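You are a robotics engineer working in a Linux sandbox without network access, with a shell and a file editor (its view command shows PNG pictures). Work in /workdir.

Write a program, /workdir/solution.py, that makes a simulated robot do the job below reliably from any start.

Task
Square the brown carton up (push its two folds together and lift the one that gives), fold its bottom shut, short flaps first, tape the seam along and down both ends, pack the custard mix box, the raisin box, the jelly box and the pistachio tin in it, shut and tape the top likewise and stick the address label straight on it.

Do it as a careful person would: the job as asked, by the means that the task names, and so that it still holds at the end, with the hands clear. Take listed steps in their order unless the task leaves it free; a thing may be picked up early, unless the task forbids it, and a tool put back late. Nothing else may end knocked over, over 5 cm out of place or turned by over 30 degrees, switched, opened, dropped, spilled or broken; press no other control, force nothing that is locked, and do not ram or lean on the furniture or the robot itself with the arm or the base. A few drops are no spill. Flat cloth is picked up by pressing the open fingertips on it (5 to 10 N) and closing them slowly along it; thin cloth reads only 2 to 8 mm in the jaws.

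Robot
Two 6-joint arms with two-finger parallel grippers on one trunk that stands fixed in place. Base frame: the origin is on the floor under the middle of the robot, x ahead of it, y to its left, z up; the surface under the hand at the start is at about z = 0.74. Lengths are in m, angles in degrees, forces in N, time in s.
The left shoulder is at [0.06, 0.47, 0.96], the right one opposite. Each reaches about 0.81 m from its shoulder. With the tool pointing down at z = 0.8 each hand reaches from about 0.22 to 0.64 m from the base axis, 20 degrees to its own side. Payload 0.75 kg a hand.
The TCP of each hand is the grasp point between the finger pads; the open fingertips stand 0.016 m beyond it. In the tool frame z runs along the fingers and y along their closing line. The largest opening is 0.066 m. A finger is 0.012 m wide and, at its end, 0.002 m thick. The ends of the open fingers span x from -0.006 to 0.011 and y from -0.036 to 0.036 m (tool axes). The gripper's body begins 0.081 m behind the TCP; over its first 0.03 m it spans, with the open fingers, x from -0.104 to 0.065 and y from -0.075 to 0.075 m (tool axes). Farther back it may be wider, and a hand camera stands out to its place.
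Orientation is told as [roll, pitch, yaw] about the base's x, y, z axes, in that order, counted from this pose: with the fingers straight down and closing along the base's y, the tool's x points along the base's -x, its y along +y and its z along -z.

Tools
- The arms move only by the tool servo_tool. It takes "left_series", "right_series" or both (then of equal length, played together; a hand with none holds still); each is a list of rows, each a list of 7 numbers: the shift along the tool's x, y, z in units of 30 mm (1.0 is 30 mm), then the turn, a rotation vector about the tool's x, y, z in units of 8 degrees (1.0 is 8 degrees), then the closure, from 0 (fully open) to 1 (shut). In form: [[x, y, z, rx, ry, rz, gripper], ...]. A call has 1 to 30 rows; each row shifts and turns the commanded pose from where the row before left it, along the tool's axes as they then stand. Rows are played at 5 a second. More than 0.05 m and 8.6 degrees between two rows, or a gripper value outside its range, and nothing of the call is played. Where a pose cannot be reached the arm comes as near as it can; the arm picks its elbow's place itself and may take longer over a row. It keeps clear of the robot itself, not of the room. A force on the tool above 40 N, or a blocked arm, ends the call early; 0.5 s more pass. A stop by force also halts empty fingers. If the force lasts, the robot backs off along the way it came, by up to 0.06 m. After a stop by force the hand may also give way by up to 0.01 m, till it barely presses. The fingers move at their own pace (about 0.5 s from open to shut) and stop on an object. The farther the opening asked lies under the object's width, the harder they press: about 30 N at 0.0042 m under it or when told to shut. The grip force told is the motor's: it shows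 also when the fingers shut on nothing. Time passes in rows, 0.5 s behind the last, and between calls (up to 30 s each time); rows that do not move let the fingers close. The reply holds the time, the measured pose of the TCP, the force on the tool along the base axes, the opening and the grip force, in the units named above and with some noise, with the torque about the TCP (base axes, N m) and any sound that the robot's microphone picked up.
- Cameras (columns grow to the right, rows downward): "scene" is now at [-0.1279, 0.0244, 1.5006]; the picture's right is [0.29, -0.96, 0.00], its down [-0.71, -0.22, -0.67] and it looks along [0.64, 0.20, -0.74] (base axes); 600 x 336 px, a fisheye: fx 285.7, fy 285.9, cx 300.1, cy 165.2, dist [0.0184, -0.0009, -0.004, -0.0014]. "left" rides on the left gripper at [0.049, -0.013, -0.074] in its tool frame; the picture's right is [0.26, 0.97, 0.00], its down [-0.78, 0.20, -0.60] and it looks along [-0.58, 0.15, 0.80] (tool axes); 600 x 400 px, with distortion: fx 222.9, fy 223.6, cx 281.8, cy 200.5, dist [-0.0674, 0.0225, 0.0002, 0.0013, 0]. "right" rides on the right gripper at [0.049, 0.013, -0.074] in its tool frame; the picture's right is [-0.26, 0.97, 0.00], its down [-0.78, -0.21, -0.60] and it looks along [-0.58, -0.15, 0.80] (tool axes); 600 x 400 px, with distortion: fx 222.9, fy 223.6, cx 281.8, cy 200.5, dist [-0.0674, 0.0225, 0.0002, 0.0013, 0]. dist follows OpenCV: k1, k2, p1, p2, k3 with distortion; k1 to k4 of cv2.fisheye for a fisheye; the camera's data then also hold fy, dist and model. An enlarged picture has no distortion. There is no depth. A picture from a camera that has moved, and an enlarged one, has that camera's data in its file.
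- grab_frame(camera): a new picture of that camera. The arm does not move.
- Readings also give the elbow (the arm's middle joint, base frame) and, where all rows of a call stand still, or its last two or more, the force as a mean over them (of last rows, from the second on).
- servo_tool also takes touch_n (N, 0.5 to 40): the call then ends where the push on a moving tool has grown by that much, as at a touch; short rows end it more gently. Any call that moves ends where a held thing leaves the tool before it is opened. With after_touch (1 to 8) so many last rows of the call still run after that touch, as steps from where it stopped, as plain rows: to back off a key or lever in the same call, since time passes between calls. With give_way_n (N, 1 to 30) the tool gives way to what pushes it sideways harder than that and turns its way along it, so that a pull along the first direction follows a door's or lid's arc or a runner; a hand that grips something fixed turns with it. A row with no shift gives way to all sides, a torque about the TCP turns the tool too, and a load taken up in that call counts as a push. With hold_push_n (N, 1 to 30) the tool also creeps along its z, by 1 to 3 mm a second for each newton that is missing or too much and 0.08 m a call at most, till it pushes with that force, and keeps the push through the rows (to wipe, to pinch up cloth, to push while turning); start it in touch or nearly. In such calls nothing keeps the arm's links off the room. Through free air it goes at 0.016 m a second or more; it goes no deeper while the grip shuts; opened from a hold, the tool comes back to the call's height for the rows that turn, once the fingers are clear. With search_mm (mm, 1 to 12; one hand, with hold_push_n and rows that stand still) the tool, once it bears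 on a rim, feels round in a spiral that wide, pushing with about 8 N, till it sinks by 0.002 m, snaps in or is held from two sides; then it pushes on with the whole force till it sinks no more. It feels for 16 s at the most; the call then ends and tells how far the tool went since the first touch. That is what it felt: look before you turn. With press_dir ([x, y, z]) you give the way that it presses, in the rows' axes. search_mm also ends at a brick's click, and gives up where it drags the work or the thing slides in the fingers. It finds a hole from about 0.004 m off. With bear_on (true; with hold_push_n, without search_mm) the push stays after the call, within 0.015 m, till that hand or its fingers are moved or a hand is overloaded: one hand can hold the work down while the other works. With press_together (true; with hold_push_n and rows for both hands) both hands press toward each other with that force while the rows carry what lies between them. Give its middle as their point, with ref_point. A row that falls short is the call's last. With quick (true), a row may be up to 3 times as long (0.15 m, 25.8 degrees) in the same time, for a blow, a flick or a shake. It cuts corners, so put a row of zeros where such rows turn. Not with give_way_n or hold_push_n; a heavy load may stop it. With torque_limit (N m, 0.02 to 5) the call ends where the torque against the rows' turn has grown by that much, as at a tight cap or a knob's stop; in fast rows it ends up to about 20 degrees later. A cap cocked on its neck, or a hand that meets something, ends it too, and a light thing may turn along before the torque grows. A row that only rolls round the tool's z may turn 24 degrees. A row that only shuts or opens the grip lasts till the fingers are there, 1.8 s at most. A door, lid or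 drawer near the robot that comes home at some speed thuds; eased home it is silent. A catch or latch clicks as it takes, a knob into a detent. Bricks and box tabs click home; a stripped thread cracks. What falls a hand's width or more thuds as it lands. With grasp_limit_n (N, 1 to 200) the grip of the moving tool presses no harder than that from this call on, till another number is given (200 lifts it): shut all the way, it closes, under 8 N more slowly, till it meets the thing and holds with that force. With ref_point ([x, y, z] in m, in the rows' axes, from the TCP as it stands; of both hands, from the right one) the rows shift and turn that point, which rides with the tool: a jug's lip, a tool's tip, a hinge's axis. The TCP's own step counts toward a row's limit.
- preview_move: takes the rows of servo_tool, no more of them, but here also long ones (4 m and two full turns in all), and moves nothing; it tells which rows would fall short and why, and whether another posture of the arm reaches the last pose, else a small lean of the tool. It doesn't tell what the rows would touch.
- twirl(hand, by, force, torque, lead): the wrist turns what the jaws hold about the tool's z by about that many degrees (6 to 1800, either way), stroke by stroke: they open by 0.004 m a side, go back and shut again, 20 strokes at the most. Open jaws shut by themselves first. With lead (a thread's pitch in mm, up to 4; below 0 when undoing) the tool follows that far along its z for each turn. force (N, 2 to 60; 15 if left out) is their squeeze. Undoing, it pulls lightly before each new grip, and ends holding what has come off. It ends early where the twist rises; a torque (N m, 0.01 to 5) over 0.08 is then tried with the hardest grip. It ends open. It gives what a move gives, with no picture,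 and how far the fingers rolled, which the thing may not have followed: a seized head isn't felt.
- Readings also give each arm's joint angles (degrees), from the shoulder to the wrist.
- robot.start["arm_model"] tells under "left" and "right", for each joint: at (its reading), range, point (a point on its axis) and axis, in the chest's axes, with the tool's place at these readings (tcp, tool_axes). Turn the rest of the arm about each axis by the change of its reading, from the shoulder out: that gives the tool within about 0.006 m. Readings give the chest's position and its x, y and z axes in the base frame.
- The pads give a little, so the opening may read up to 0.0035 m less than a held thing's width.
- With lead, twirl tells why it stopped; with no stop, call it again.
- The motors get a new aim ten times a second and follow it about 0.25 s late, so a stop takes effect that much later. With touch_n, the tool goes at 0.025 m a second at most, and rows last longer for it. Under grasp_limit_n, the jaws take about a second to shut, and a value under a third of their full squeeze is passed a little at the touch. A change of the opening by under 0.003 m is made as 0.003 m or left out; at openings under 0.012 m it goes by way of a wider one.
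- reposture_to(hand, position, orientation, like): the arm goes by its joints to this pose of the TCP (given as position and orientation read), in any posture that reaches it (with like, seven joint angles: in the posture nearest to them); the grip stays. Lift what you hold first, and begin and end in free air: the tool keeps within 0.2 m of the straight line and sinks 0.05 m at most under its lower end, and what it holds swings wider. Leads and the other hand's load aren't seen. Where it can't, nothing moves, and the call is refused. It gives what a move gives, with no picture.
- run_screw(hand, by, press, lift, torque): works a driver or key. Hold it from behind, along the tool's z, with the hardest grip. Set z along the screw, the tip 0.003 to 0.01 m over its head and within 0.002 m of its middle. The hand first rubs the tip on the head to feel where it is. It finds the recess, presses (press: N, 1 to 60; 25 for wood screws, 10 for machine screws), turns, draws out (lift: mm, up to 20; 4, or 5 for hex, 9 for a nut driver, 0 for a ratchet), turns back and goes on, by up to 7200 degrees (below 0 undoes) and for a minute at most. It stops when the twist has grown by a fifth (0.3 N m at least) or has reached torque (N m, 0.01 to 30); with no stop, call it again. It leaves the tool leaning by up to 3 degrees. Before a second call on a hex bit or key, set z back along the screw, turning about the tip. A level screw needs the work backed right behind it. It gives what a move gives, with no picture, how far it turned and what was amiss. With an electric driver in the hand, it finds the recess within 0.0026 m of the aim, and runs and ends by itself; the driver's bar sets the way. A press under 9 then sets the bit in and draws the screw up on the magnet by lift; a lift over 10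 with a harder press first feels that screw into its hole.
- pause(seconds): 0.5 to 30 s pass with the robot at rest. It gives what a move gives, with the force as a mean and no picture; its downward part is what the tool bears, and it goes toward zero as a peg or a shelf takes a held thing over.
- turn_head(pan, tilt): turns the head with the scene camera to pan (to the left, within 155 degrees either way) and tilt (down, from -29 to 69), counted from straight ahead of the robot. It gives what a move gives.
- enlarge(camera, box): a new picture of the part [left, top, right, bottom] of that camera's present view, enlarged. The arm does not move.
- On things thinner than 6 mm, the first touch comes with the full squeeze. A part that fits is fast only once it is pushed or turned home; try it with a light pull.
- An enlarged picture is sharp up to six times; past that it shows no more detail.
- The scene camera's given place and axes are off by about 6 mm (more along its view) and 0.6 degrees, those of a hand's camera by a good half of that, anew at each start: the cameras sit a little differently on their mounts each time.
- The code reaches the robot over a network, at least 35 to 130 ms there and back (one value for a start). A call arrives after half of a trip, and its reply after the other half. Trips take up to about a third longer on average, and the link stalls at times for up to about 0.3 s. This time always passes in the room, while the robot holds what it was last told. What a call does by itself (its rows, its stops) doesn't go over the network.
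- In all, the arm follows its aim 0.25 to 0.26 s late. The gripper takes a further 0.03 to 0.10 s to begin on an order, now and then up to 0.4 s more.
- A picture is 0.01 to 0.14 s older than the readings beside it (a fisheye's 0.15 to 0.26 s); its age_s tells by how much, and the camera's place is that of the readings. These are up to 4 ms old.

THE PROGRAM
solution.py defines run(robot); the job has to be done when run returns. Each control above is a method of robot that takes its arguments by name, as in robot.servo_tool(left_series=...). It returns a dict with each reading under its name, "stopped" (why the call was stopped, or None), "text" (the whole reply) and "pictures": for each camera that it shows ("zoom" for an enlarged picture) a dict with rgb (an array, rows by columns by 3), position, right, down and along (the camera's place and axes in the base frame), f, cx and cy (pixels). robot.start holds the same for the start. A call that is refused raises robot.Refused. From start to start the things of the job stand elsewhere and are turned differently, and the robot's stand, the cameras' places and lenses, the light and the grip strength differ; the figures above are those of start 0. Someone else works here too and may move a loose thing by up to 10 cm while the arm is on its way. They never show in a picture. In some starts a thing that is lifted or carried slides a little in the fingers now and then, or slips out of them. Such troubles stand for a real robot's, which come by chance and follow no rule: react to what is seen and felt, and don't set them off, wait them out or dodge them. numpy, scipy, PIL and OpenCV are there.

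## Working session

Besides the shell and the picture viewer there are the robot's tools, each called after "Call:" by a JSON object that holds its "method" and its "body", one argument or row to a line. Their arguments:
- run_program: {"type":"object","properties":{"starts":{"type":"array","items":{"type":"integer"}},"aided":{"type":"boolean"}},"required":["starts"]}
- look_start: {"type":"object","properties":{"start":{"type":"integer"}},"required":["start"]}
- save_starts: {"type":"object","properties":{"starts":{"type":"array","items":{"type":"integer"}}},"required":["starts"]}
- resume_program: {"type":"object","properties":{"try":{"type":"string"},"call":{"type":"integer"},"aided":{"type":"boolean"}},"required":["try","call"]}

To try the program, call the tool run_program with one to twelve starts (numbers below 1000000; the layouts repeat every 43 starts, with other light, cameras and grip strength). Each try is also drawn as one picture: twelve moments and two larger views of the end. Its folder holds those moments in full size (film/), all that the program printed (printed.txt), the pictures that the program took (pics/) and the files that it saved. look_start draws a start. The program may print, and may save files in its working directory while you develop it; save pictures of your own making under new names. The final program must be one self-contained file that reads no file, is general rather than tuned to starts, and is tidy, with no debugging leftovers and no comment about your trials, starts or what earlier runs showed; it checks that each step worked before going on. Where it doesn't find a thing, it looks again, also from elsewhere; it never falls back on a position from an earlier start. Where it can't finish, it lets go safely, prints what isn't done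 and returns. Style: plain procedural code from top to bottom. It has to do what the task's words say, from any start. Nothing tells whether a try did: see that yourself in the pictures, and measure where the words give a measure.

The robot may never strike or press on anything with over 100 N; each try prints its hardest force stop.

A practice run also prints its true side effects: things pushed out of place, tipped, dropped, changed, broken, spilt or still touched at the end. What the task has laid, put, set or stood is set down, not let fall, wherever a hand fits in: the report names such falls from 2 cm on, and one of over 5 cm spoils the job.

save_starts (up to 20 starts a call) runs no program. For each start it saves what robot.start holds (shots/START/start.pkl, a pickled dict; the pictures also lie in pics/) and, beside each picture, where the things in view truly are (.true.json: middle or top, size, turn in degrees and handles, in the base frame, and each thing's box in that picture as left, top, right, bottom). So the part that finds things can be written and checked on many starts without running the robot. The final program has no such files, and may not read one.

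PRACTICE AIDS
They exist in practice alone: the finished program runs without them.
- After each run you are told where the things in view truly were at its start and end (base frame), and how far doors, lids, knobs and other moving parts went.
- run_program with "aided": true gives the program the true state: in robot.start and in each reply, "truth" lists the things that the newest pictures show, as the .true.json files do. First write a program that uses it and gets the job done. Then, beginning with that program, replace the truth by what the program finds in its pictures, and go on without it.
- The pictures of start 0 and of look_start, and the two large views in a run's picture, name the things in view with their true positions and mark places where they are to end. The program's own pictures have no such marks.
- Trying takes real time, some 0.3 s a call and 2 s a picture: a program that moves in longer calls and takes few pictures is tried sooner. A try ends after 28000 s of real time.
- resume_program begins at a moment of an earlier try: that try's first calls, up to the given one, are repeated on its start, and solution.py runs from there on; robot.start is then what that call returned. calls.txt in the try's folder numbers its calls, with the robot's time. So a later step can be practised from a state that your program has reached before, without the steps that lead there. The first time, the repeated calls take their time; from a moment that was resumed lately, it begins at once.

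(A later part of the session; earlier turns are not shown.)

```bash
cd /workdir && cat s/70_job.py && cat s/20_vision.py
```

```text
# ---------------------------------------------------------------- the job

BENCH, TIPPING = vec(0.375, -0.21, 122), vec(0.295, -0.17, 94)
AJAR = (80, 80, 72, 72)


def bring_to(goal):
    """Finds the carton and, unless it stands there, takes it to the goal."""
    for _ in range(4):
        box = find_again()
        if not box['lying'] and (np.abs(wrap(box['place'] - goal)) < (0.018, 0.018, 6)).all():
            brief('stands ' + fl(box))
            return box
        expect(goal, box['rim'], box['flaps'])
        if box['open']:
            stand_up(box, goal)
        else:
            slide(box, goal)
        park(*HANDS)
    raise RuntimeError('the carton cannot be brought into place')


def find_tube(near):
    """Place of the carton and the angle by which it has risen."""
    spread, headings = (0.01, 0.01, 5, 10), near[2] + TURNS
    guess = max((match('scene', flat_shape, vec(*near[:3], angle), spread, 0.15, headings) for angle in range(2, 100, 18)),
                key=lambda found: found[1])[0]
    return find('carton', flat_shape, guess, spread, least=0.55)


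def open_carton():
    place = find_tube(state['places']['carton']) if state['tried_folds'] else vec(0, 0, 0, 0)
    if place[3] < 8:
        place = lay_ready()
    state['places']['carton'], state['tried_folds'] = place[:3], True
    middle, along = frame_at(place)
    if len(place) == 3 or place[3] < 78:
        square_up(place)
        park(*HANDS)
        middle = middle - along * fold_travel(place)
    rim = middle + along * 0.075 - np.cross(along, Z) * WALL / 2
    if abs(find_carton((vec(*rim[:2], heading(along)), BOTTOM_UP, (0, 0, 0, 0), True))['shear']) > 14:
        raise RuntimeError('the carton has not stayed square')
    brief('lying ' + fl('bottom'))


def shut_and_tape():
    box = bring_to(BENCH)
    if box['open']:
        fold_short_flaps(box)
        expect(box['place'], box['rim'], (55, 55, 0, 0))
        expect(box['place'], box['rim'], AJAR)
        fold_long_flaps(box)
    take_over_seam(box)
    park('right')
    box = find_carton((box['place'], box['rim'], (), False))
    expect(box['place'], box['rim'], AJAR)
    take_gun()
    tape_right_end(box)
    hold_corner(box)
    tape_left_end(box)
    put_gun_back()
    back_off('left', 0.05)
    release('left')
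    park(*HANDS)
    if not is_taped(find_carton((box['place'], box['rim'], (), False))):
        raise RuntimeError('the tape leaves part of the seam bare')
    brief('sealed ' + fl(state['box']))


def turn_over():
    if not find_again()['lying']:
        box = bring_to(off_edge(TIPPING))
        rim = box['centre'] + np.cross(box['along'], Z) * 0.105
        expect(vec(*rim[:2], box['place'][2]), UPRIGHT, lying=True)
        tip_over(box)
        park(*HANDS)
        if not find_again()['lying']:
            raise RuntimeError('the carton has not tipped over')
    brief('tipped ' + fl('top'))


def make_ready_for_packing():
    box = bring_to(BENCH)
    spread_flaps(box)
    park(*HANDS)
    if find_carton((box['place'], UPRIGHT, (-5, 0, -20, -27), False))['flaps'][2:].max() > -8:
        raise RuntimeError('the long flaps do not stay open')


def fetch_label():
    """Takes the label, with the carton drawn nearer where the feeder stands behind it."""
    place = find('label', label_shape, vec(0.53, 0.05, 0), reach=0.35)
    end, along = frame_at(place)
    bring_to(BENCH if (end - along * 0.12)[1] > -0.03 else off_edge(TIPPING))
    take_label(place)


def label_carton():
    hand, skew = state['label']
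    if arms[hand]['holds']:
        stick_label(find_again(), hand, skew)
    check_label(find_again())
    print(lab())


def put_board_back():
    if state['board'] is None:
        return
    home = state['board'][0]
    bring_to(vec(0.34, max(home[1] - 0.228, -0.29), 94))
    for _ in range(4):
        place = state['board'][1] = find_board(state['board'][1], 0.05)
        if place[1] < home[1] + 0.03:
            return
        state['board'][1] = shove('left', place, BOARD_SIZE, place[1] - home[1] - 0.01)
    raise RuntimeError('the board does not go back to its place')


def let_go(hand):
    """Sets down what the hand holds, but for the label, or notes where it was lost, and draws the hand back."""
    aim_at_reading(hand)
    holds, (x, y, z) = arms[hand]['holds'], arms[hand]['aim'][0]
    if holds == 'label':
        move(**{hand: shifted(hand, Z * 0.05)}, speed=0.01)
    elif holds == 'tape gun' and read_gap(hand) > 0.012:
        move(right=shifted(hand, Z * max(0.01, GUN_WAY[2] + 0.05 - z)), speed=0.015)
        put_gun_back()
    elif holds in GOODS:
        move(**{hand: shifted(hand, Z * max(0.01, TABLE + (0.24 if y < -0.08 else 0.1) - z))}, speed=0.015)
        if read_gap(hand) > 0.012:
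            hand_over(hand, holds)
        else:
            release(hand)
            state['goods'][holds] = vec(x, y, 0, TABLE)
            state['dropped'].add(holds)
    else:
        release(hand, min(arms[hand]['grip'], 0.65))
        back_off(hand, 0.03)
        move(**{hand: shifted(hand, Z * 0.02)})


def attempt(name, step, *details):
    """Does a step, and tells whether it got through without trouble."""
    try:
        step(*details)
        return True
    except (RuntimeError, state['robot'].Refused) as trouble:
        print(f'TROUBLE [{CALL[0]}] {name}: {trouble}', where())
        return False


def put_down_here(hand):
    """Lowers what the hand still holds till it meets something, and lets go of it."""
    aim_at_reading(hand)
    approach(hand, shifted(hand, Z * (TABLE + 0.015 - arms[hand]['aim'][0][2])))
    place, holds = read_pose(hand)[0], arms[hand]['holds']
    release(hand)
    if holds in GOODS:
        state['goods'][holds] = vec(*place[:2], 0, TABLE)
        state['dropped'].add(holds)
    move(**{hand: shifted(hand, Z * 0.06)}, speed=0.015)


def recover():
    """Frees both hands and moves them aside; tells whether that worked."""
    for hand in HANDS[::-1]:
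        if not any(attempt(f'draw the {hand} hand back', let_go, hand) for _ in range(3)) and arms[hand]['holds']:
            attempt(f'empty the {hand} hand', put_down_here, hand)
    if any(arms[hand]['holds'] not in (None, 'label') for hand in HANDS):
        return False
    if any(attempt('move the arms aside', park, *HANDS) for _ in range(2)):
        for hand in HANDS:
            attempt(f'steady the {hand} arm', reposture, hand, arms[hand]['joints'])
    return True


def achieve(name, step, *details):
    """Does a step, and begins it anew where it goes wrong."""
    for _ in range(4):
        if attempt(name, step, *details):
            return True
        if not recover():
            break
    return False


STEPS = [('find the things', survey), ('make room', make_room), ('square the carton up', open_carton),
         ('shut and tape the bottom', shut_and_tape), ('turn the carton over', turn_over),
         ('stand the carton open', make_ready_for_packing), *[('pack the ' + name, pack, name) for name in GOODS],
         ('shut and tape the top', shut_and_tape), ('take the label', fetch_label), ('stick the label on', label_carton),
         ('leave the board in its place', put_board_back)]


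def run(robot):
    wake_up(robot)
    for number, step in enumerate(STEPS):
        if not achieve(*step):
            for hand in HANDS:
                if arms[hand]['holds']:
                    attempt(f'empty the {hand} hand', put_down_here, hand)
            attempt('move the arms aside', park, *HANDS)
            print('Not done:', '; '.join(name for name, *_ in STEPS[number:]))
            return
    print('Done: the carton is packed, taped and labelled.')
# ---------------------------------------------------------------- seeing
# A shape is a list of (colour, corners) pairs, each a convex solid.

HUES = {'brown': (67, 13, 0.24), 'yellow': (82, 9, 0.6), 'red': (36, 12, 0.45), 'orange': (67, 12, 0.62),
        'green': (150, 32, 0.16), 'purple': (-31, 35, 0.14)}
TURNS = np.arange(-42, 43, 6)


def in_view(picture, points):
    height, width = picture['rgb'].shape[:2]
    pixels = project(picture, points)
    offset = points - picture['position']
    ahead = offset @ picture['along'] > 0.25 * np.linalg.norm(offset, axis=-1)
    return pixels, ahead & (pixels > 0).all(-1) & (pixels < (width - 1, height - 1)).all(-1)


def sample(image, pixels):
    flat = pixels.reshape(-1, 2)
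    return ndimage.map_coordinates(image, [flat[:, 1], flat[:, 0]], order=1, cval=np.nan).reshape(pixels.shape[:-1])


def table_colour(picture):
    grid = np.stack(np.meshgrid(np.arange(0.22, 0.62, 0.01), np.arange(-0.55, 0.45, 0.01), [TABLE]), -1).reshape(-1, 3)
    pixels, seen = in_view(picture, grid)
    if seen.sum() < 40:
        return vec(215, 182, 146)
    colours = picture['rgb'][pixels[seen, 1].astype(int), pixels[seen, 0].astype(int)].astype(float)
    return np.median(colours[colours.min(1) >= 0.8 * np.percentile(colours.min(1), 95)], 0)


def develop(picture, white=None):
    """Adds hue, saturation and brightness, all counted from the colour of the table."""
    picture = dict(picture, white=table_colour(picture) if white is None else white)
    light = cv2.GaussianBlur(picture['rgb'].astype(np.float32), (0, 0), 0.7) / picture['white'].astype(np.float32)
    red, green, blue = np.moveaxis(np.log(light + 0.04), -1, 0)
    a, b = (red - green) / 2 ** 0.5, (red + green - 2 * blue) / 6 ** 0.5
    picture.update(hue=np.degrees(np.arctan2(b, a)), saturation=np.hypot(a, b), value=light.max(-1), pale=light.min(-1))
    return picture


def likeness(picture, colour):
    """How much each pixel looks like that colour, 0 to 1."""
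    if colour == 'white':
        return np.clip(picture['pale'] / 0.3 - 1, 0, 1) * np.clip(2 - picture['saturation'] / 0.11, 0, 1)
    if colour == 'edge':
        slope = ndimage.gaussian_gradient_magnitude(np.log(picture['value'] + 0.03), 1.2)
        return np.clip(slope / 0.012 - 0.25, 0, 1) * np.clip(2 - ndimage.maximum_filter(picture['saturation'], 7) / 0.15, 0, 1)
    if colour not in picture:
        hue, spread, strength = HUES[colour]
        picture[colour] = (np.clip(2 - np.abs(wrap(picture['hue'] - hue)) / spread * 1.2, 0, 1)
                           * np.clip(picture['saturation'] / strength * 1.3 - 0.55, 0, 1)
                           * np.clip(picture['value'] / 0.06 - 1, 0, 1))
        if colour == 'brown':
            picture[colour] *= np.clip((0.75 - picture['saturation']) / 0.1, 0, 1)
    return picture[colour]


def block(middle, along, size):
    """Corners of an upright block with its top's middle at that point."""
    return np.array([middle + along * size[0] * a + np.cross(along, Z) * size[1] * b - Z * size[2] * c
                     for a in (-0.5, 0.5) for b in (-0.5, 0.5) for c in (0, 1)])


def drum(middle, axis, radius, length):
    """Corners of a cylinder that reaches from that point against its axis."""
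    spoke = unit(np.cross(axis, vec(0.6, 0.7, 0.4))) * radius
    ring = np.array([middle + spoke * cos(a) + np.cross(axis, spoke) * sin(a) for a in range(0, 360, 15)])
    return np.vstack([ring, ring - axis * length])


def contour(picture, shape, spacing):
    """Points along the shape's outline, as (solid, corner, next corner, share), with their outward normals."""
    hulls, found, normals = [], [], []
    for _, corners in shape:
        offset = corners - picture['position']
        flat = np.stack([offset @ picture['right'], offset @ picture['down']], -1)
        flat = (flat / np.maximum(offset @ picture['along'], 0.01)[:, None] * picture['f']).astype(np.float32)
        hulls.append((flat, cv2.convexHull(flat, returnPoints=False)[:, 0]))
    for number, (flat, order) in enumerate(hulls):
        corners = shape[number][1]
        for i, j in zip(order, np.roll(order, -1)):
            count = min(40, max(1, int(np.linalg.norm(flat[j] - flat[i]) / spacing)))
            shares = (np.arange(count) + 0.5) / count
            points = corners[i] + shares[:, None] * (corners[j] - corners[i])
            pixels, seen = in_view(picture, points)
            way = project(picture, points + (corners[j] - corners[i]) * 0.01) - pixels
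            normal = way[:, ::-1] * (1, -1) / (np.linalg.norm(way, axis=1, keepdims=True) + 1e-9)
            depths = (corners[[i, j]] - picture['position']) @ picture['along']
            for share, out, inside in zip(shares, normal, seen):
                k = share * depths[1] / (depths[0] + share * (depths[1] - depths[0]))
                spot = tuple(map(float, flat[i] + k * (flat[j] - flat[i]) + out * 2))
                if inside and not any(cv2.pointPolygonTest(other[hull], spot, False) > 0
                                      for n, (other, hull) in enumerate(hulls) if n != number):
                    found.append((number, i, j, share))
                    normals.append(out)
    return found, np.array(normals).reshape(-1, 2)


def contour_points(shape, found):
    first = np.cumsum([0] + [len(corners) for _, corners in shape])
    corners = np.vstack([corners for _, corners in shape])
    number, i, j = np.array(found)[:, :3].astype(int).T
    share = np.array(found)[:, 3:]
    return corners[first[number] + i] * (1 - share) + corners[first[number] + j] * share


def match_edges(picture, shape, reach):
    """For each point of the outline, the nearby pixel where the shape's colour ends."""
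    depth = np.linalg.norm(shape[0][1].mean(0) - picture['position'])
    found, normals = contour(picture, shape, max(2.5, 0.004 * picture['f'] / depth))
    if not found:
        return [], normals, normals, 0
    points = contour_points(shape, found)
    pixels = project(picture, points)
    scale = picture['f'] / np.linalg.norm(points - picture['position'], axis=1)
    reach = np.maximum(2.0, reach * scale)
    steps = np.arange(-np.ceil(reach.max()) - 4, np.ceil(reach.max()) + 4.1, 0.5)
    lines = pixels[:, None] + normals[:, None] * steps[:, None]
    profiles = np.zeros(lines.shape[:2])
    for number, (colour, _) in enumerate(shape):
        mine = np.array([entry[0] == number for entry in found])
        profiles[mine] = sample(likeness(picture, colour), lines[mine])
    fall = -ndimage.gaussian_filter1d(profiles, 2.4, order=1, mode='nearest') * 6
    score = np.nan_to_num(fall) * (np.abs(steps) <= reach[:, None]) * (1 - 0.3 * np.abs(steps) / reach[:, None])
    best = np.clip(score.argmax(1), 1, len(steps) - 8)
    rows = np.arange(len(found))
    before, peak, after = (np.nan_to_num(fall[rows, best + k]) for k in (-1, 0, 1))
    offset = steps[best] + 0.25 * np.clip((after - before) / np.maximum(2 * peak - before - after, 1e-6), -1, 1)
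    lit = sample(picture['value'], lines[rows, best + 7]) > 0.3
    hidden = ~(sample(picture['value'], pixels + normals * 3) > 0.3)
    if shape[0][0] == 'white':
        lit, hidden = True, ~(sample(picture['value'], pixels - normals * 3) > 0.3)
    good = (peak > 0.35) & lit
    return ([entry for entry, keep in zip(found, good) if keep], (normals / np.hypot(0.8, 0.0011 * scale)[:, None])[good],
            (pixels + normals * offset[:, None])[good], int((good | ~hidden).sum()))


def fit(scene, guess, spread, reaches=(0.02, 0.012, 0.006, 0.004)):
    """Moves the numbers of a scene, a function that gives (picture, shape) pairs, till the outlines fit.

    Gives the numbers, and the share and the count of the outline's visible points that lie on an edge.
    """
    guess, spread = np.array(guess, float), np.array(spread, float)
    numbers, close, visible = guess, 0, 1
    for reach in reaches:
        matches = [match_edges(picture, shape, reach) for picture, shape in scene(numbers)]

        def misses(values):
            return np.concatenate([np.zeros(0)] + [
                ((project(picture, contour_points(shape, found)) - targets) * normals).sum(1)
                for (picture, shape), (found, normals, targets, _) in zip(scene(values), matches) if found])

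        now = misses(numbers)
        slopes = np.column_stack([(misses(numbers + step * 0.01) - now) / 0.01 for step in np.diag(spread)])
        for _ in range(5):
            weights = 0.3 / (1 + (now / (reach * 200)) ** 2)
            step = np.linalg.solve(slopes.T @ (slopes * weights[:, None]) + np.eye(len(guess)),
                                   slopes.T @ (now * weights) + (numbers - guess) / spread)
            numbers = numbers - step * spread
            now = misses(numbers)
        close, visible = int((np.abs(now) < 1.5).sum()), max(1, sum(match[3] for match in matches))
    return numbers, close / visible, close


def search(picture, shape_at, middle, reach, headings):
    """The places within reach where the shape's colours fill its outline best, one for each heading, best first."""
    eye, found = picture['position'], []
    corners = np.vstack([corners for _, corners in shape_at(vec(*middle[:2], headings[0]))])
    level, size = corners[:, 2].mean(), np.linalg.norm(corners[:, :2] - middle[:2], axis=1).max() * 1.7
    cell = max(size / 45, reach / 120)
    half, span = int(size / cell), int(reach / cell)
    marks = np.arange(-half - span, half + span + 1) * cell
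    grid = np.stack(np.meshgrid(middle[0] + marks, middle[1] + marks, [level], indexing='ij'), -1)[:, :, 0]
    pixels, seen = in_view(picture, grid)
    within = (np.linalg.norm(grid[..., :2] - middle[:2], axis=-1) < reach) & (np.abs(grid[..., 0] - 0.42) < 0.23)
    plans = {}
    for angle in headings:
        masks, scores = {}, 0
        for colour, corners in shape_at(vec(*middle[:2], angle)):
            cast = eye[:2] + (corners - eye)[:, :2] * (level - eye[2]) / (corners[:, 2:] - eye[2])
            cells = np.round((cast - middle[:2])[:, ::-1] / cell + half).astype(np.int32)
            cv2.fillConvexPoly(masks.setdefault(colour, np.zeros((2 * half + 1,) * 2, np.float32)), cv2.convexHull(cells), 1)
        for colour, mask in masks.items():
            if colour not in plans:
                plans[colour] = (np.nan_to_num(sample(likeness(picture, colour), pixels)) * seen).astype(np.float32)
            ring = cv2.dilate(mask, np.ones((9, 9))) - np.max(list(masks.values()), 0)
            ring = np.maximum(ring, 0)
            scores = scores + cv2.filter2D(plans[colour], -1, mask / mask.sum() - 0.7 * ring / ring.sum()) / len(masks)
        best = np.unravel_index(np.where(within, scores, -1).argmax(), scores.shape)
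        found.append((scores[best], vec(*grid[best][:2], angle)))
    return sorted(found, key=lambda entry: -entry[0])


def spot(picture, shape_at, middle, reach, headings):
    """Where the shape roughly is in this picture, or None."""
    for _ in range(2):
        score, middle = search(picture, shape_at, middle, reach, headings)[0]
        reach = min(reach, 0.05)
    return middle if score > 0.15 else None


def close_up(picture, shape):
    corners = np.vstack([corners for _, corners in shape])
    middle = (corners.min(0) + corners.max(0)) / 2
    return enlarge(picture, middle, np.linalg.norm(corners - middle, axis=1).max() + 0.03)


def measure(pictures, shape_at, guess, spread, reaches=(0.014, 0.008, 0.005, 0.003)):
    return fit(lambda numbers: [(picture, shape_at(numbers)) for picture in pictures], guess, spread, reaches)


def match(camera, shape_at, guess, spread, reach, headings):
    """The numbers of a shape, which begin with its place, from one new picture, and how well they fit."""
    picture = grab(camera)
    place = spot(picture, lambda place: shape_at(np.append(place, guess[3:])), guess, reach, headings)
    if place is None:
        return guess, 0
    guess = np.append(place, guess[3:])
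    if camera == 'scene':
        picture = close_up(picture, shape_at(guess))
    numbers, share, count = measure([picture], shape_at, guess, spread)
    seen(picture, shape_at, numbers, share, count)
    return numbers, share * (count > 10)


def sight(camera, shape_at, guess, spread, reach, headings, least=0.4):
    """As `match`, but only the numbers, and None if the shape isn't seen well."""
    numbers, share = match(camera, shape_at, guess, spread, reach, headings)
    return numbers if share > least else None


def find(what, shape_at, guess, spread=(0.01, 0.01, 5), reach=0.13, headings=None, least=0.4):
    """Looks with the head; if that fails, again with the arms aside, and then with a hand's camera."""
    headings = guess[2] + TURNS if headings is None else headings
    numbers = sight('scene', shape_at, guess, spread, reach, headings, least)
    if numbers is None:
        park(*[hand for hand in HANDS if not arms[hand]['holds']])
        numbers = sight('scene', shape_at, guess, spread, reach + 0.08, headings, least)
    for hand in HANDS[::1 if guess[1] > 0 else -1]:
        if numbers is None and not arms[hand]['holds']:
            point = vec(guess[0], guess[1], TABLE + 0.05)
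            view = looking_at(hand, point, unit(shoulder(hand) - point + Z * 0.9), 0.4, point - shoulder(hand))
            if allowed(solve(hand, view)):
                swing(**{hand: view}, wait=3)
                numbers = sight(hand, shape_at, guess, spread, reach, headings, least + 0.2)
                park(hand)
    if numbers is None:
        raise RuntimeError(f'the {what} is not to be seen')
    return numbers


def looking_at(hand, point, back, distance, side):
    """The pose whose camera looks at a point from the direction `back`, with the camera's side towards `side`."""
    camera, view = vec(0.049, -0.013 * SIDE[hand], -0.074 - TIP), vec(-0.58, 0.15 * SIDE[hand], 0.8)
    axes = tool_axes(-back, side) @ tool_axes(view, X).T
    return point + unit(back) * distance - axes @ camera, axes
```

```bash
cd /workdir && cat s/25_survey.py s/27_room.py && cat s/50_pack.py
```

```text
# ---------------------------------------------------------------- the things and the first survey
# A place on the table is (x, y, heading).

GOODS = {'custard mix box': ('yellow', (0.095, 0.052, 0.042)), 'pistachio tin': ('green', (0.055, 0.055, 0.043)),
         'jelly box': ('red', (0.078, 0.05, 0.028)), 'raisin box': ('purple', (0.072, 0.046, 0.03))}
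BOARD, BOARD_SIZE = TABLE + 0.01, (0.24, 0.21)
PARKED = {'left': (vec(0.33, 0.5, 1.0), DOWN), 'right': (vec(0.3, -0.64, 1.0), DOWN)}


def park(*hands):
    swing(**{hand: PARKED[hand] for hand in hands})


def frame_at(place, height=TABLE):
    """Middle and lengthwise direction of a thing at that place."""
    return vec(place[0], place[1], height), vec(cos(place[2]), sin(place[2]), 0)


def goods_size(name):
    """Length, width and height of a thing as it lies."""
    return vec(*GOODS[name][1])[[0, 2, 1] if name in state['on_side'] else [0, 1, 2]]


def goods_shape(name, place, foot):
    colour, size = GOODS[name][0], goods_size(name)
    top, along = frame_at(place, foot + size[2])
    lit = size - vec(0.0008, 0.0008, 0.002)
    return [(colour, drum(top, Z, lit[0] / 2 - 0.001, lit[2] - 0.001) if 'tin' in name else block(top, along, lit))]


def flat_shape(place):
    """The place is the middle between the two folds of the flat carton, and its heading points to the left one.

    A fourth number tells by what angle the tube has risen.
    """
    middle, along = frame_at(place)
    angle = place[3] if len(place) > 3 else 2
    back, up = 0.15 * cos(angle), 0.15 * sin(angle)
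    panels = [(0.13, (-0.03, 0.004), (0.179, 0.004)), (0.127, (0.18 - back, 0.005 + up), (0.179, 0.005)),
              (0.13, (-0.032 - back, 0.006 + up), (0.18 - back, 0.007 + up)), (0.127, (-0.03, 0.002), (-0.032 - back, 0.002 + up))]
    return [('brown', np.array([middle + along * u + np.cross(along, Z) * v + Z * z for u, z in ends for v in (-half, half)]))
            for half, *ends in panels[:len(place)]]


def board_shape(place):
    """The four edges of the board that the goods stand on."""
    middle, along = frame_at(place, BOARD - 0.002)
    return [('edge', block(middle + way * side * length / 2, np.cross(way, Z), (width, 0.006, 0.006)))
            for way, (length, width) in ((along, BOARD_SIZE), (np.cross(along, Z), BOARD_SIZE[::-1])) for side in (-1, 1)]


def gun_shape(middle, axes):
    x, y, z = axes.T
    handle = np.array([middle + x * a + y * b + z * c
                       for a in (-0.1525, -0.0255) for b in (-0.0273, -0.0066) for c in (-0.014, 0.016)])
    return [('orange', drum(middle + x * 0.0364 + y * 0.0096 + z * 0.027, z, 0.0525, 0.0485)), ('red', handle)]


def lying_gun(place):
    return gun_shape(vec(place[0], place[1], TABLE + 0.029), rot(Z, place[2]))


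def survey_poses(hand, targets, count):
    """Poses that look at the targets from postures as unlike each other as may be."""
    options = []
    for target in targets:
        for bearing in range(0, 360, 45):
            for rise in (45, 72):
                for roll in range(20, 360, 60):
                    pose = looking_at(hand, target, rot(Z, bearing) @ (X * cos(rise) + Z * sin(rise)), 0.28, rot(Z, roll) @ X)
                    q = solve(hand, pose)
                    if (allowed(q) and 28 < q[4] < 112 and 40 < q[2] < 135 and np.abs(q[[3, 5]]).max() < 130
                            and 0.22 < pose[0][0] < 0.52 and clears(hand, q)):
                        options.append((q * (2, 2, 2, 1, 1, 0.6), pose))
    chosen = [min(options, key=lambda option: option[0][3] ** 2 + option[0][5] ** 2)]
    while len(chosen) < count:
        chosen.append(max(options, key=lambda option: min(np.linalg.norm(option[0] - q) for q, _ in chosen)))
    return [pose for _, pose in sorted(chosen, key=lambda option: option[0][5])]


def shape_of(name, place):
    if name in GOODS:
        return goods_shape(name, place, BOARD)
    return flat_shape(place) if name == 'carton' else lying_gun(place)


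def find_thing(name, near=None):
    """Place of a thing as it lies at the start, sought near its last place or over its part of the table."""
    region, reach, headings = {'carton': ((0.4, -0.15, 90), 0.3, range(0, 180, 6)),
                               'tape gun': ((0.45, -0.52, 0), 0.3, range(0, 360, 10))
                               }.get(name, ((0.38, 0.2, 0), 0.33, range(0, 180, 10)))
    guess, reach = (vec(*region), reach) if near is None else (near, 0.13)
    return find(name, lambda place: shape_of(name, place), guess, reach=reach, headings=headings)


def calibrate(pictures, places):
    """Finds how the joints and the cameras stand off their readings, and with that the places of the things."""
    def unpack(numbers):
        return (dict(zip(HANDS, numbers[:12].reshape(2, 6))), dict(zip(HANDS + ('scene',), numbers[12:30].reshape(3, 6))),
                dict(zip(places, numbers[30:].reshape(-1, 3))))

    def scene(numbers):
        offsets, mounts, spots = unpack(numbers)
        shape = [solid for name, place in spots.items() for solid in shape_of(name, place)]
        return [(placed(p, mounts[p['camera']], offsets.get(p['camera'])), shape) for p in pictures]

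    guess = np.concatenate([np.zeros(30)] + list(places.values()))
    spread = ([0.4, 0.4, 0.4, 1, 1.5, 3.5] * 2 + ([0.002] * 3 + [0.3] * 3) * 2 + [0.005] * 3 + [0.5] * 3
              + [0.01, 0.01, 5] * len(places))
    numbers, share, _ = fit(scene, guess, spread, (0.025, 0.02, 0.012, 0.008, 0.005, 0.004))
    return unpack(numbers), share


def table_goes_on(start, way, width):
    """How far the table goes on from a point in that direction, seen over that width to either side."""
    picture, steps = grab('scene'), np.arange(0, 0.2, 0.002)
    grid = start + way * steps[:, None, None] + np.cross(Z, way) * np.arange(-width, width, 0.01)[:, None]
    bright = np.nanpercentile(sample(picture['pale'], project(picture, grid)), 80, axis=1) > 0.65
    return steps[max(np.cumprod(bright).sum() - 1, 0)]


def off_edge(place):
    """The place, moved ahead along the left arm's reach where the table stands far off."""
    return np.append(place[:2] + vec(1, 0.7) * np.clip(state['edge'] - 0.255, 0, 0.07), place[2:])


def survey():
    """Finds the things, and looks at them with both hands to learn where the hands truly are."""
    park(*HANDS)
    turn_head(-4, 52)
    state['edge'] = 0.4 - table_goes_on(vec(0.4, -0.1, TABLE), -X, 0.4)
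    print('edge', state['edge'])
    places = {name: find_thing(name) for name in (*GOODS, 'carton', 'tape gun')}
    for _ in range(3):
        goods = vec(*np.mean([places[name][:2] for name in GOODS], 0), BOARD + 0.02)
        carton, gun = frame_at(places['carton'])[0], frame_at(places['tape gun'], TABLE + 0.03)[0]
        pictures = []
        for hand, targets in (('left', [goods, (goods + carton) / 2]), ('right', [carton, gun, (goods + carton) / 2])):
            for pose in survey_poses(hand, targets, 7):
                swing(**{hand: pose}, wait=3)
                pictures.append(grab(hand))
            park(hand)
        whole = grab('scene')
        pictures += [enlarge(whole, goods, 0.19), enlarge(whole, carton, 0.24), enlarge(whole, gun, 0.19)]
        moved = [name for name in places if not lies_at(pictures[-3:], shape_of(name, places[name]))]
        places.update({name: find_thing(name, places[name]) for name in moved})
        if moved:
            continue
        (offsets, mounts, spots), share = calibrate(pictures, places)
        print('CAL', share, offsets, mounts)
        if share > 0.55:
            state.update(mounts=mounts, places=spots, goods={name: np.append(spots[name], BOARD) for name in GOODS})
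            for hand in HANDS:
                arms[hand].update(offset=offsets[hand], joints=arms[hand]['joints'] + offsets[hand])
                arms[hand]['aim'] = chain(hand, arms[hand]['joints'])[0]
            return
    raise RuntimeError('the pictures of the hands and the head do not agree')


def lies_at(pictures, shape, least=0.35):
    """Whether the pictures show the shape where it is thought to be."""
    shift, share, count = measure(pictures, lambda shift: [(colour, corners + vec(*shift, 0)) for colour, corners in shape],
                                  (0, 0), (0.005, 0.005), (0.006, 0.004))
    print('  lies', np.round(shift * 1000, 1), round(share, 2), count)
    return share > least and count > 10 and np.linalg.norm(shift) < 0.004
# ---------------------------------------------------------------- making room

def shove(hand, place, size, distance):
    """Pushes a flat thing towards the other hand, with both open fingertips at its edge. Gives where it should be then."""
    quarters = int(np.round((90 - place[2]) / 90))
    middle, way = frame_at(place + vec(0, 0, 90 * quarters + 90 + 90 * SIDE[hand]))

    def tips(travel, up=0.002):
        return {hand: in_reach(hand, middle + way * (travel - size[quarters % 2] / 2 - 0.006) + Z * up, tool_axes(-Z, -way))}

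    arms[hand]['grip'] = 0.0
    swing(**tips(-0.016, 0.11))
    move(**tips(-0.016, 0.02), speed=0.015)
    settle(hand)
    for travel in (-0.016, distance + 0.004):
        move(**tips(travel), speed=0.008, free=False, push={hand: -Z * 2})
    move(**tips(distance - 0.015, 0.006), speed=0.008, free=False)
    move(**tips(distance - 0.015, 0.11), speed=0.02)
    park(hand)
    return place + vec(*way[:2], 0) * distance


def find_board(guess, reach, turns=TURNS / 2):
    for more in (0, 0.08):
        picture = enlarge(grab('scene'), frame_at(guess)[0], 0.18 + reach + more)
        place = spot(picture, board_shape, guess, reach + more, guess[2] + turns)
        if place is not None:
            print('board', place)
            return place
    raise RuntimeError('the board is not to be seen')


def make_room():
    """Where the board with the goods lies in front of the robot, pushes it to the left."""
    for _ in range(3):
        middle = vec(*np.mean([state['places'][name][:2] for name in GOODS], 0), 0)
        if middle[1] > 0.07:
            return
        place = find_board(middle, 0.012, np.arange(0, 180, 3))
        room = table_goes_on(frame_at(place)[0] + Y * 0.14, Y, 0.06) + 0.07
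        print('room', room)
        goal = shove('right', place, BOARD_SIZE, min(0.125 - place[1], room))
        state['board'] = [place if state['board'] is None else state['board'][0], goal]
        for name in GOODS:
            state['places'][name] = find_thing(name, state['places'][name] + goal - place)
            state['goods'][name] = np.append(state['places'][name], BOARD)
    raise RuntimeError('the board cannot be pushed aside')
# ---------------------------------------------------------------- packing

HANDOVER = vec(0.29, -0.035, 0, TABLE)
FLOOR = TABLE + 0.008


def hits_carton(pose):
    """Whether a hand in this pose would be in the way of the open carton's walls or flaps."""
    box = state['box']
    points = pose[0] + np.vstack([OUTLINE, OUTLINE * (0.5, 0.5, 1)]) @ pose[1].T - box_point(box, 0, 0, 0)
    u, v, z = np.abs(points @ box['along']), np.abs(points @ np.cross(box['along'], Z)), points[:, 2]
    return ((u < 0.109) & (v < 0.078 + 0.45 * np.maximum(z, 0)) & (z < FLAP + 0.005)).any()


def roomiest(hand, poses):
    """Of several poses, one beside the carton that leaves the joints most room."""
    def room(pose):
        joints = solve(hand, pose)
        if not allowed(joints):
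            return -999
        return min((joints - JOINT_LOW).min(), (JOINT_HIGH - joints).min(), 40) - abs(joints[5]) / 100 - 50 * hits_carton(pose)
    return max(poses, key=room)


def goods_grip(name, numbers, side, lean):
    """The hand over a thing at (x, y, heading, foot), with its camera towards that side."""
    return frame_at(numbers, numbers[3] + goods_size(name)[2] - 0.016)[0], leaning(-side, lean, side)


def draw_clear(name, numbers):
    """Draws a thing away from the carton with a fingertip on its top, and gives where it should be then."""
    def tips(numbers, up=0.0):
        return in_reach('left', frame_at(numbers, top + up)[0], leaning(along, 42, along))

    along, top = state['box']['along'], numbers[3] + goods_size(name)[2]
    goal = np.append(off_edge(HANDOVER)[:2], numbers[2:])
    park('right')
    arms['left']['grip'] = 1.0
    swing(left=tips(goal, 0.12))
    move(left=tips(numbers, 0.02), speed=0.015)
    for stage in (numbers, goal):
        move(left=tips(stage), speed=0.006, free=False, push={'left': -Z * 5})
        brief('drag ' + str(TR[name]['centre']))
    move(left=tips(goal, 0.08), speed=0.015)
    park('left')
    return goal


def take_goods(hand, name, numbers, lean):
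    """Looks, picks the thing up and lifts it a little."""
    def shape_at(numbers):
        return goods_shape(name, numbers, numbers[3])

    def grip(numbers):
        along = frame_at(numbers)[1]
        sides = (X, -X, Y, -Y)[:2 if lean else 4] if 'tin' in name else (along, -along)
        return roomiest(hand, [goods_grip(name, numbers, side, lean) for side in sides])

    def look_again(numbers):
        state['goods'][name] = find(name, shape_at, numbers, (0.01, 0.01, 5, 0.0001), headings=headings)
        return state['goods'][name]

    spread, headings = (0.01, 0.01, 5, 0.005), range(0, 180, 10)
    for _ in range(7):
        place, axes = grip(numbers)
        if hits_carton((place, axes)):
            numbers = look_again(draw_clear(name, numbers))
            continue
        arms[hand]['grip'] = 0.0
        swing(**{hand: (place + Z * 0.07, axes)}, wait=3)
        near = sight(hand, shape_at, numbers, spread, 0.06, headings)
        if near is None:
            park(hand)
            numbers = look_again(numbers)
            continue
        numbers, before = near, place
        place, axes = grip(numbers)
        turned = np.linalg.norm(rotvec(axes.T @ arms[hand]['aim'][1]))
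        if np.linalg.norm(place - before) > 0.02 or turned > 25 or hits_carton((place, axes)):
            continue
        move(**{hand: (place + Z * 0.028, axes)}, speed=0.015)
        settle(hand)
        if lies_at([grab(hand)], shape_at(numbers)) and approach(hand, (place, axes)):
            jaws(**{hand: 1}, grasp_limit_n=10)
            brief(f'take {name} {read_gap(hand)}')
            place, axes = read_pose(hand)
            held = (shape_at(numbers)[0][1] - place) @ axes
            if abs(read_gap(hand) - goods_size(name)[1]) < 0.006:
                arms[hand].update(holds=name, load=held)
                move(**{hand: shifted(hand, Z * 0.03)}, speed=0.01)
                return
            release(hand)
        move(**{hand: shifted(hand, Z * 0.07)}, speed=0.015)
    raise RuntimeError(f'the {name} cannot be picked up')


def set_down(hand, pose, height):
    """Lowers what the hand holds from that height till it stands, lets go and rises again."""
    place, axes = pose
    swing(**{hand: (place + Z * height, axes)})
    settle(hand)
    brief(f'over {read_gap(hand)}')
    for _ in range(2):
        if approach(hand, (place + Z * 0.012, axes)):
            move(**{hand: (place - Z * 0.001, axes)}, speed=0.004, free=False)
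            break
        brief('touched')
        if read_pose(hand)[0][2] < place[2] + 0.025:
            move(**{hand: shifted(hand, -Z * 0.008)}, speed=0.004, free=False)
            break
    else:
        raise RuntimeError(f"the {arms[hand]['holds']} has not come down in its place")
    brief('down')
    release(hand)
    move(**{hand: (place + Z * height, axes)}, speed=0.015)


def hand_over(hand, name):
    """Sets the thing down where both hands reach it."""
    place, lean = off_edge(HANDOVER), 10 * (hand == 'right')
    set_down(hand, roomiest(hand, [goods_grip(name, place, side, lean) for side in (X, -X)]), 0.06)
    state['goods'][name] = place
    park(hand)


def is_packed(box, name, foot):
    """Looks into the carton with the right hand."""
    arms['right']['grip'] = 0.0
    swing(right=looking_at('right', box_point(box, 0, 0, -0.05), Z, 0.3, -box['along']), wait=3)
    score, place = search(grab('right'), lambda place: goods_shape(name, place, FLOOR + foot), box['centre'], 0.09, range(0, 180, 15))[0]
    print('packed?', name, round(score, 2), place)
    park('right')
    return score > 0.3


def find_dropped(name):
    """Seeks a thing that has slipped out of the fingers; it may have landed on its side."""
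    def shape_at(numbers):
        return goods_shape(name, numbers, numbers[3])

    def fits(on_side):
        state['on_side'] = on_side
        return match('scene', shape_at, state['goods'][name], spread, 0.2, headings)[1] + 0.1 * (name not in on_side)

    spread, headings = (0.01, 0.01, 5, 0.0001), range(0, 180, 10)
    if 'tin' not in name:
        state['on_side'] = max(state['on_side'] - {name}, state['on_side'] | {name}, key=fits)
    state['goods'][name] = find(name, shape_at, state['goods'][name], spread, 0.2, headings)


def pack(name):
    """Puts the thing into that end of the carton which is less full."""
    box = bring_to(BENCH)
    end = min(state['stacks'], key=state['stacks'].get)
    foot = state['stacks'][end]
    if name not in state['dropped'] or not is_packed(box, name, foot):
        if name in state['dropped']:
            find_dropped(name)
            state['dropped'].remove(name)
        if state['goods'][name][1] > off_edge(HANDOVER)[1] + 0.035:
            take_goods('left', name, state['goods'][name], 0)
            hand_over('left', name)
        take_goods('right', name, state['goods'][name], 10)
        inside = vec(*box_point(box, 0.046 * end, 0, 0)[:2], 0, FLOOR + foot)
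        set_down('right', goods_grip(name, inside, box['along'] * end, 10), 0.21 - foot)
        if not is_packed(box, name, foot):
            state['dropped'].add(name)
            raise RuntimeError(f'the {name} is not seen in the carton')
    state['stacks'][end] += goods_size(name)[2]
    print(inbox(name))
```

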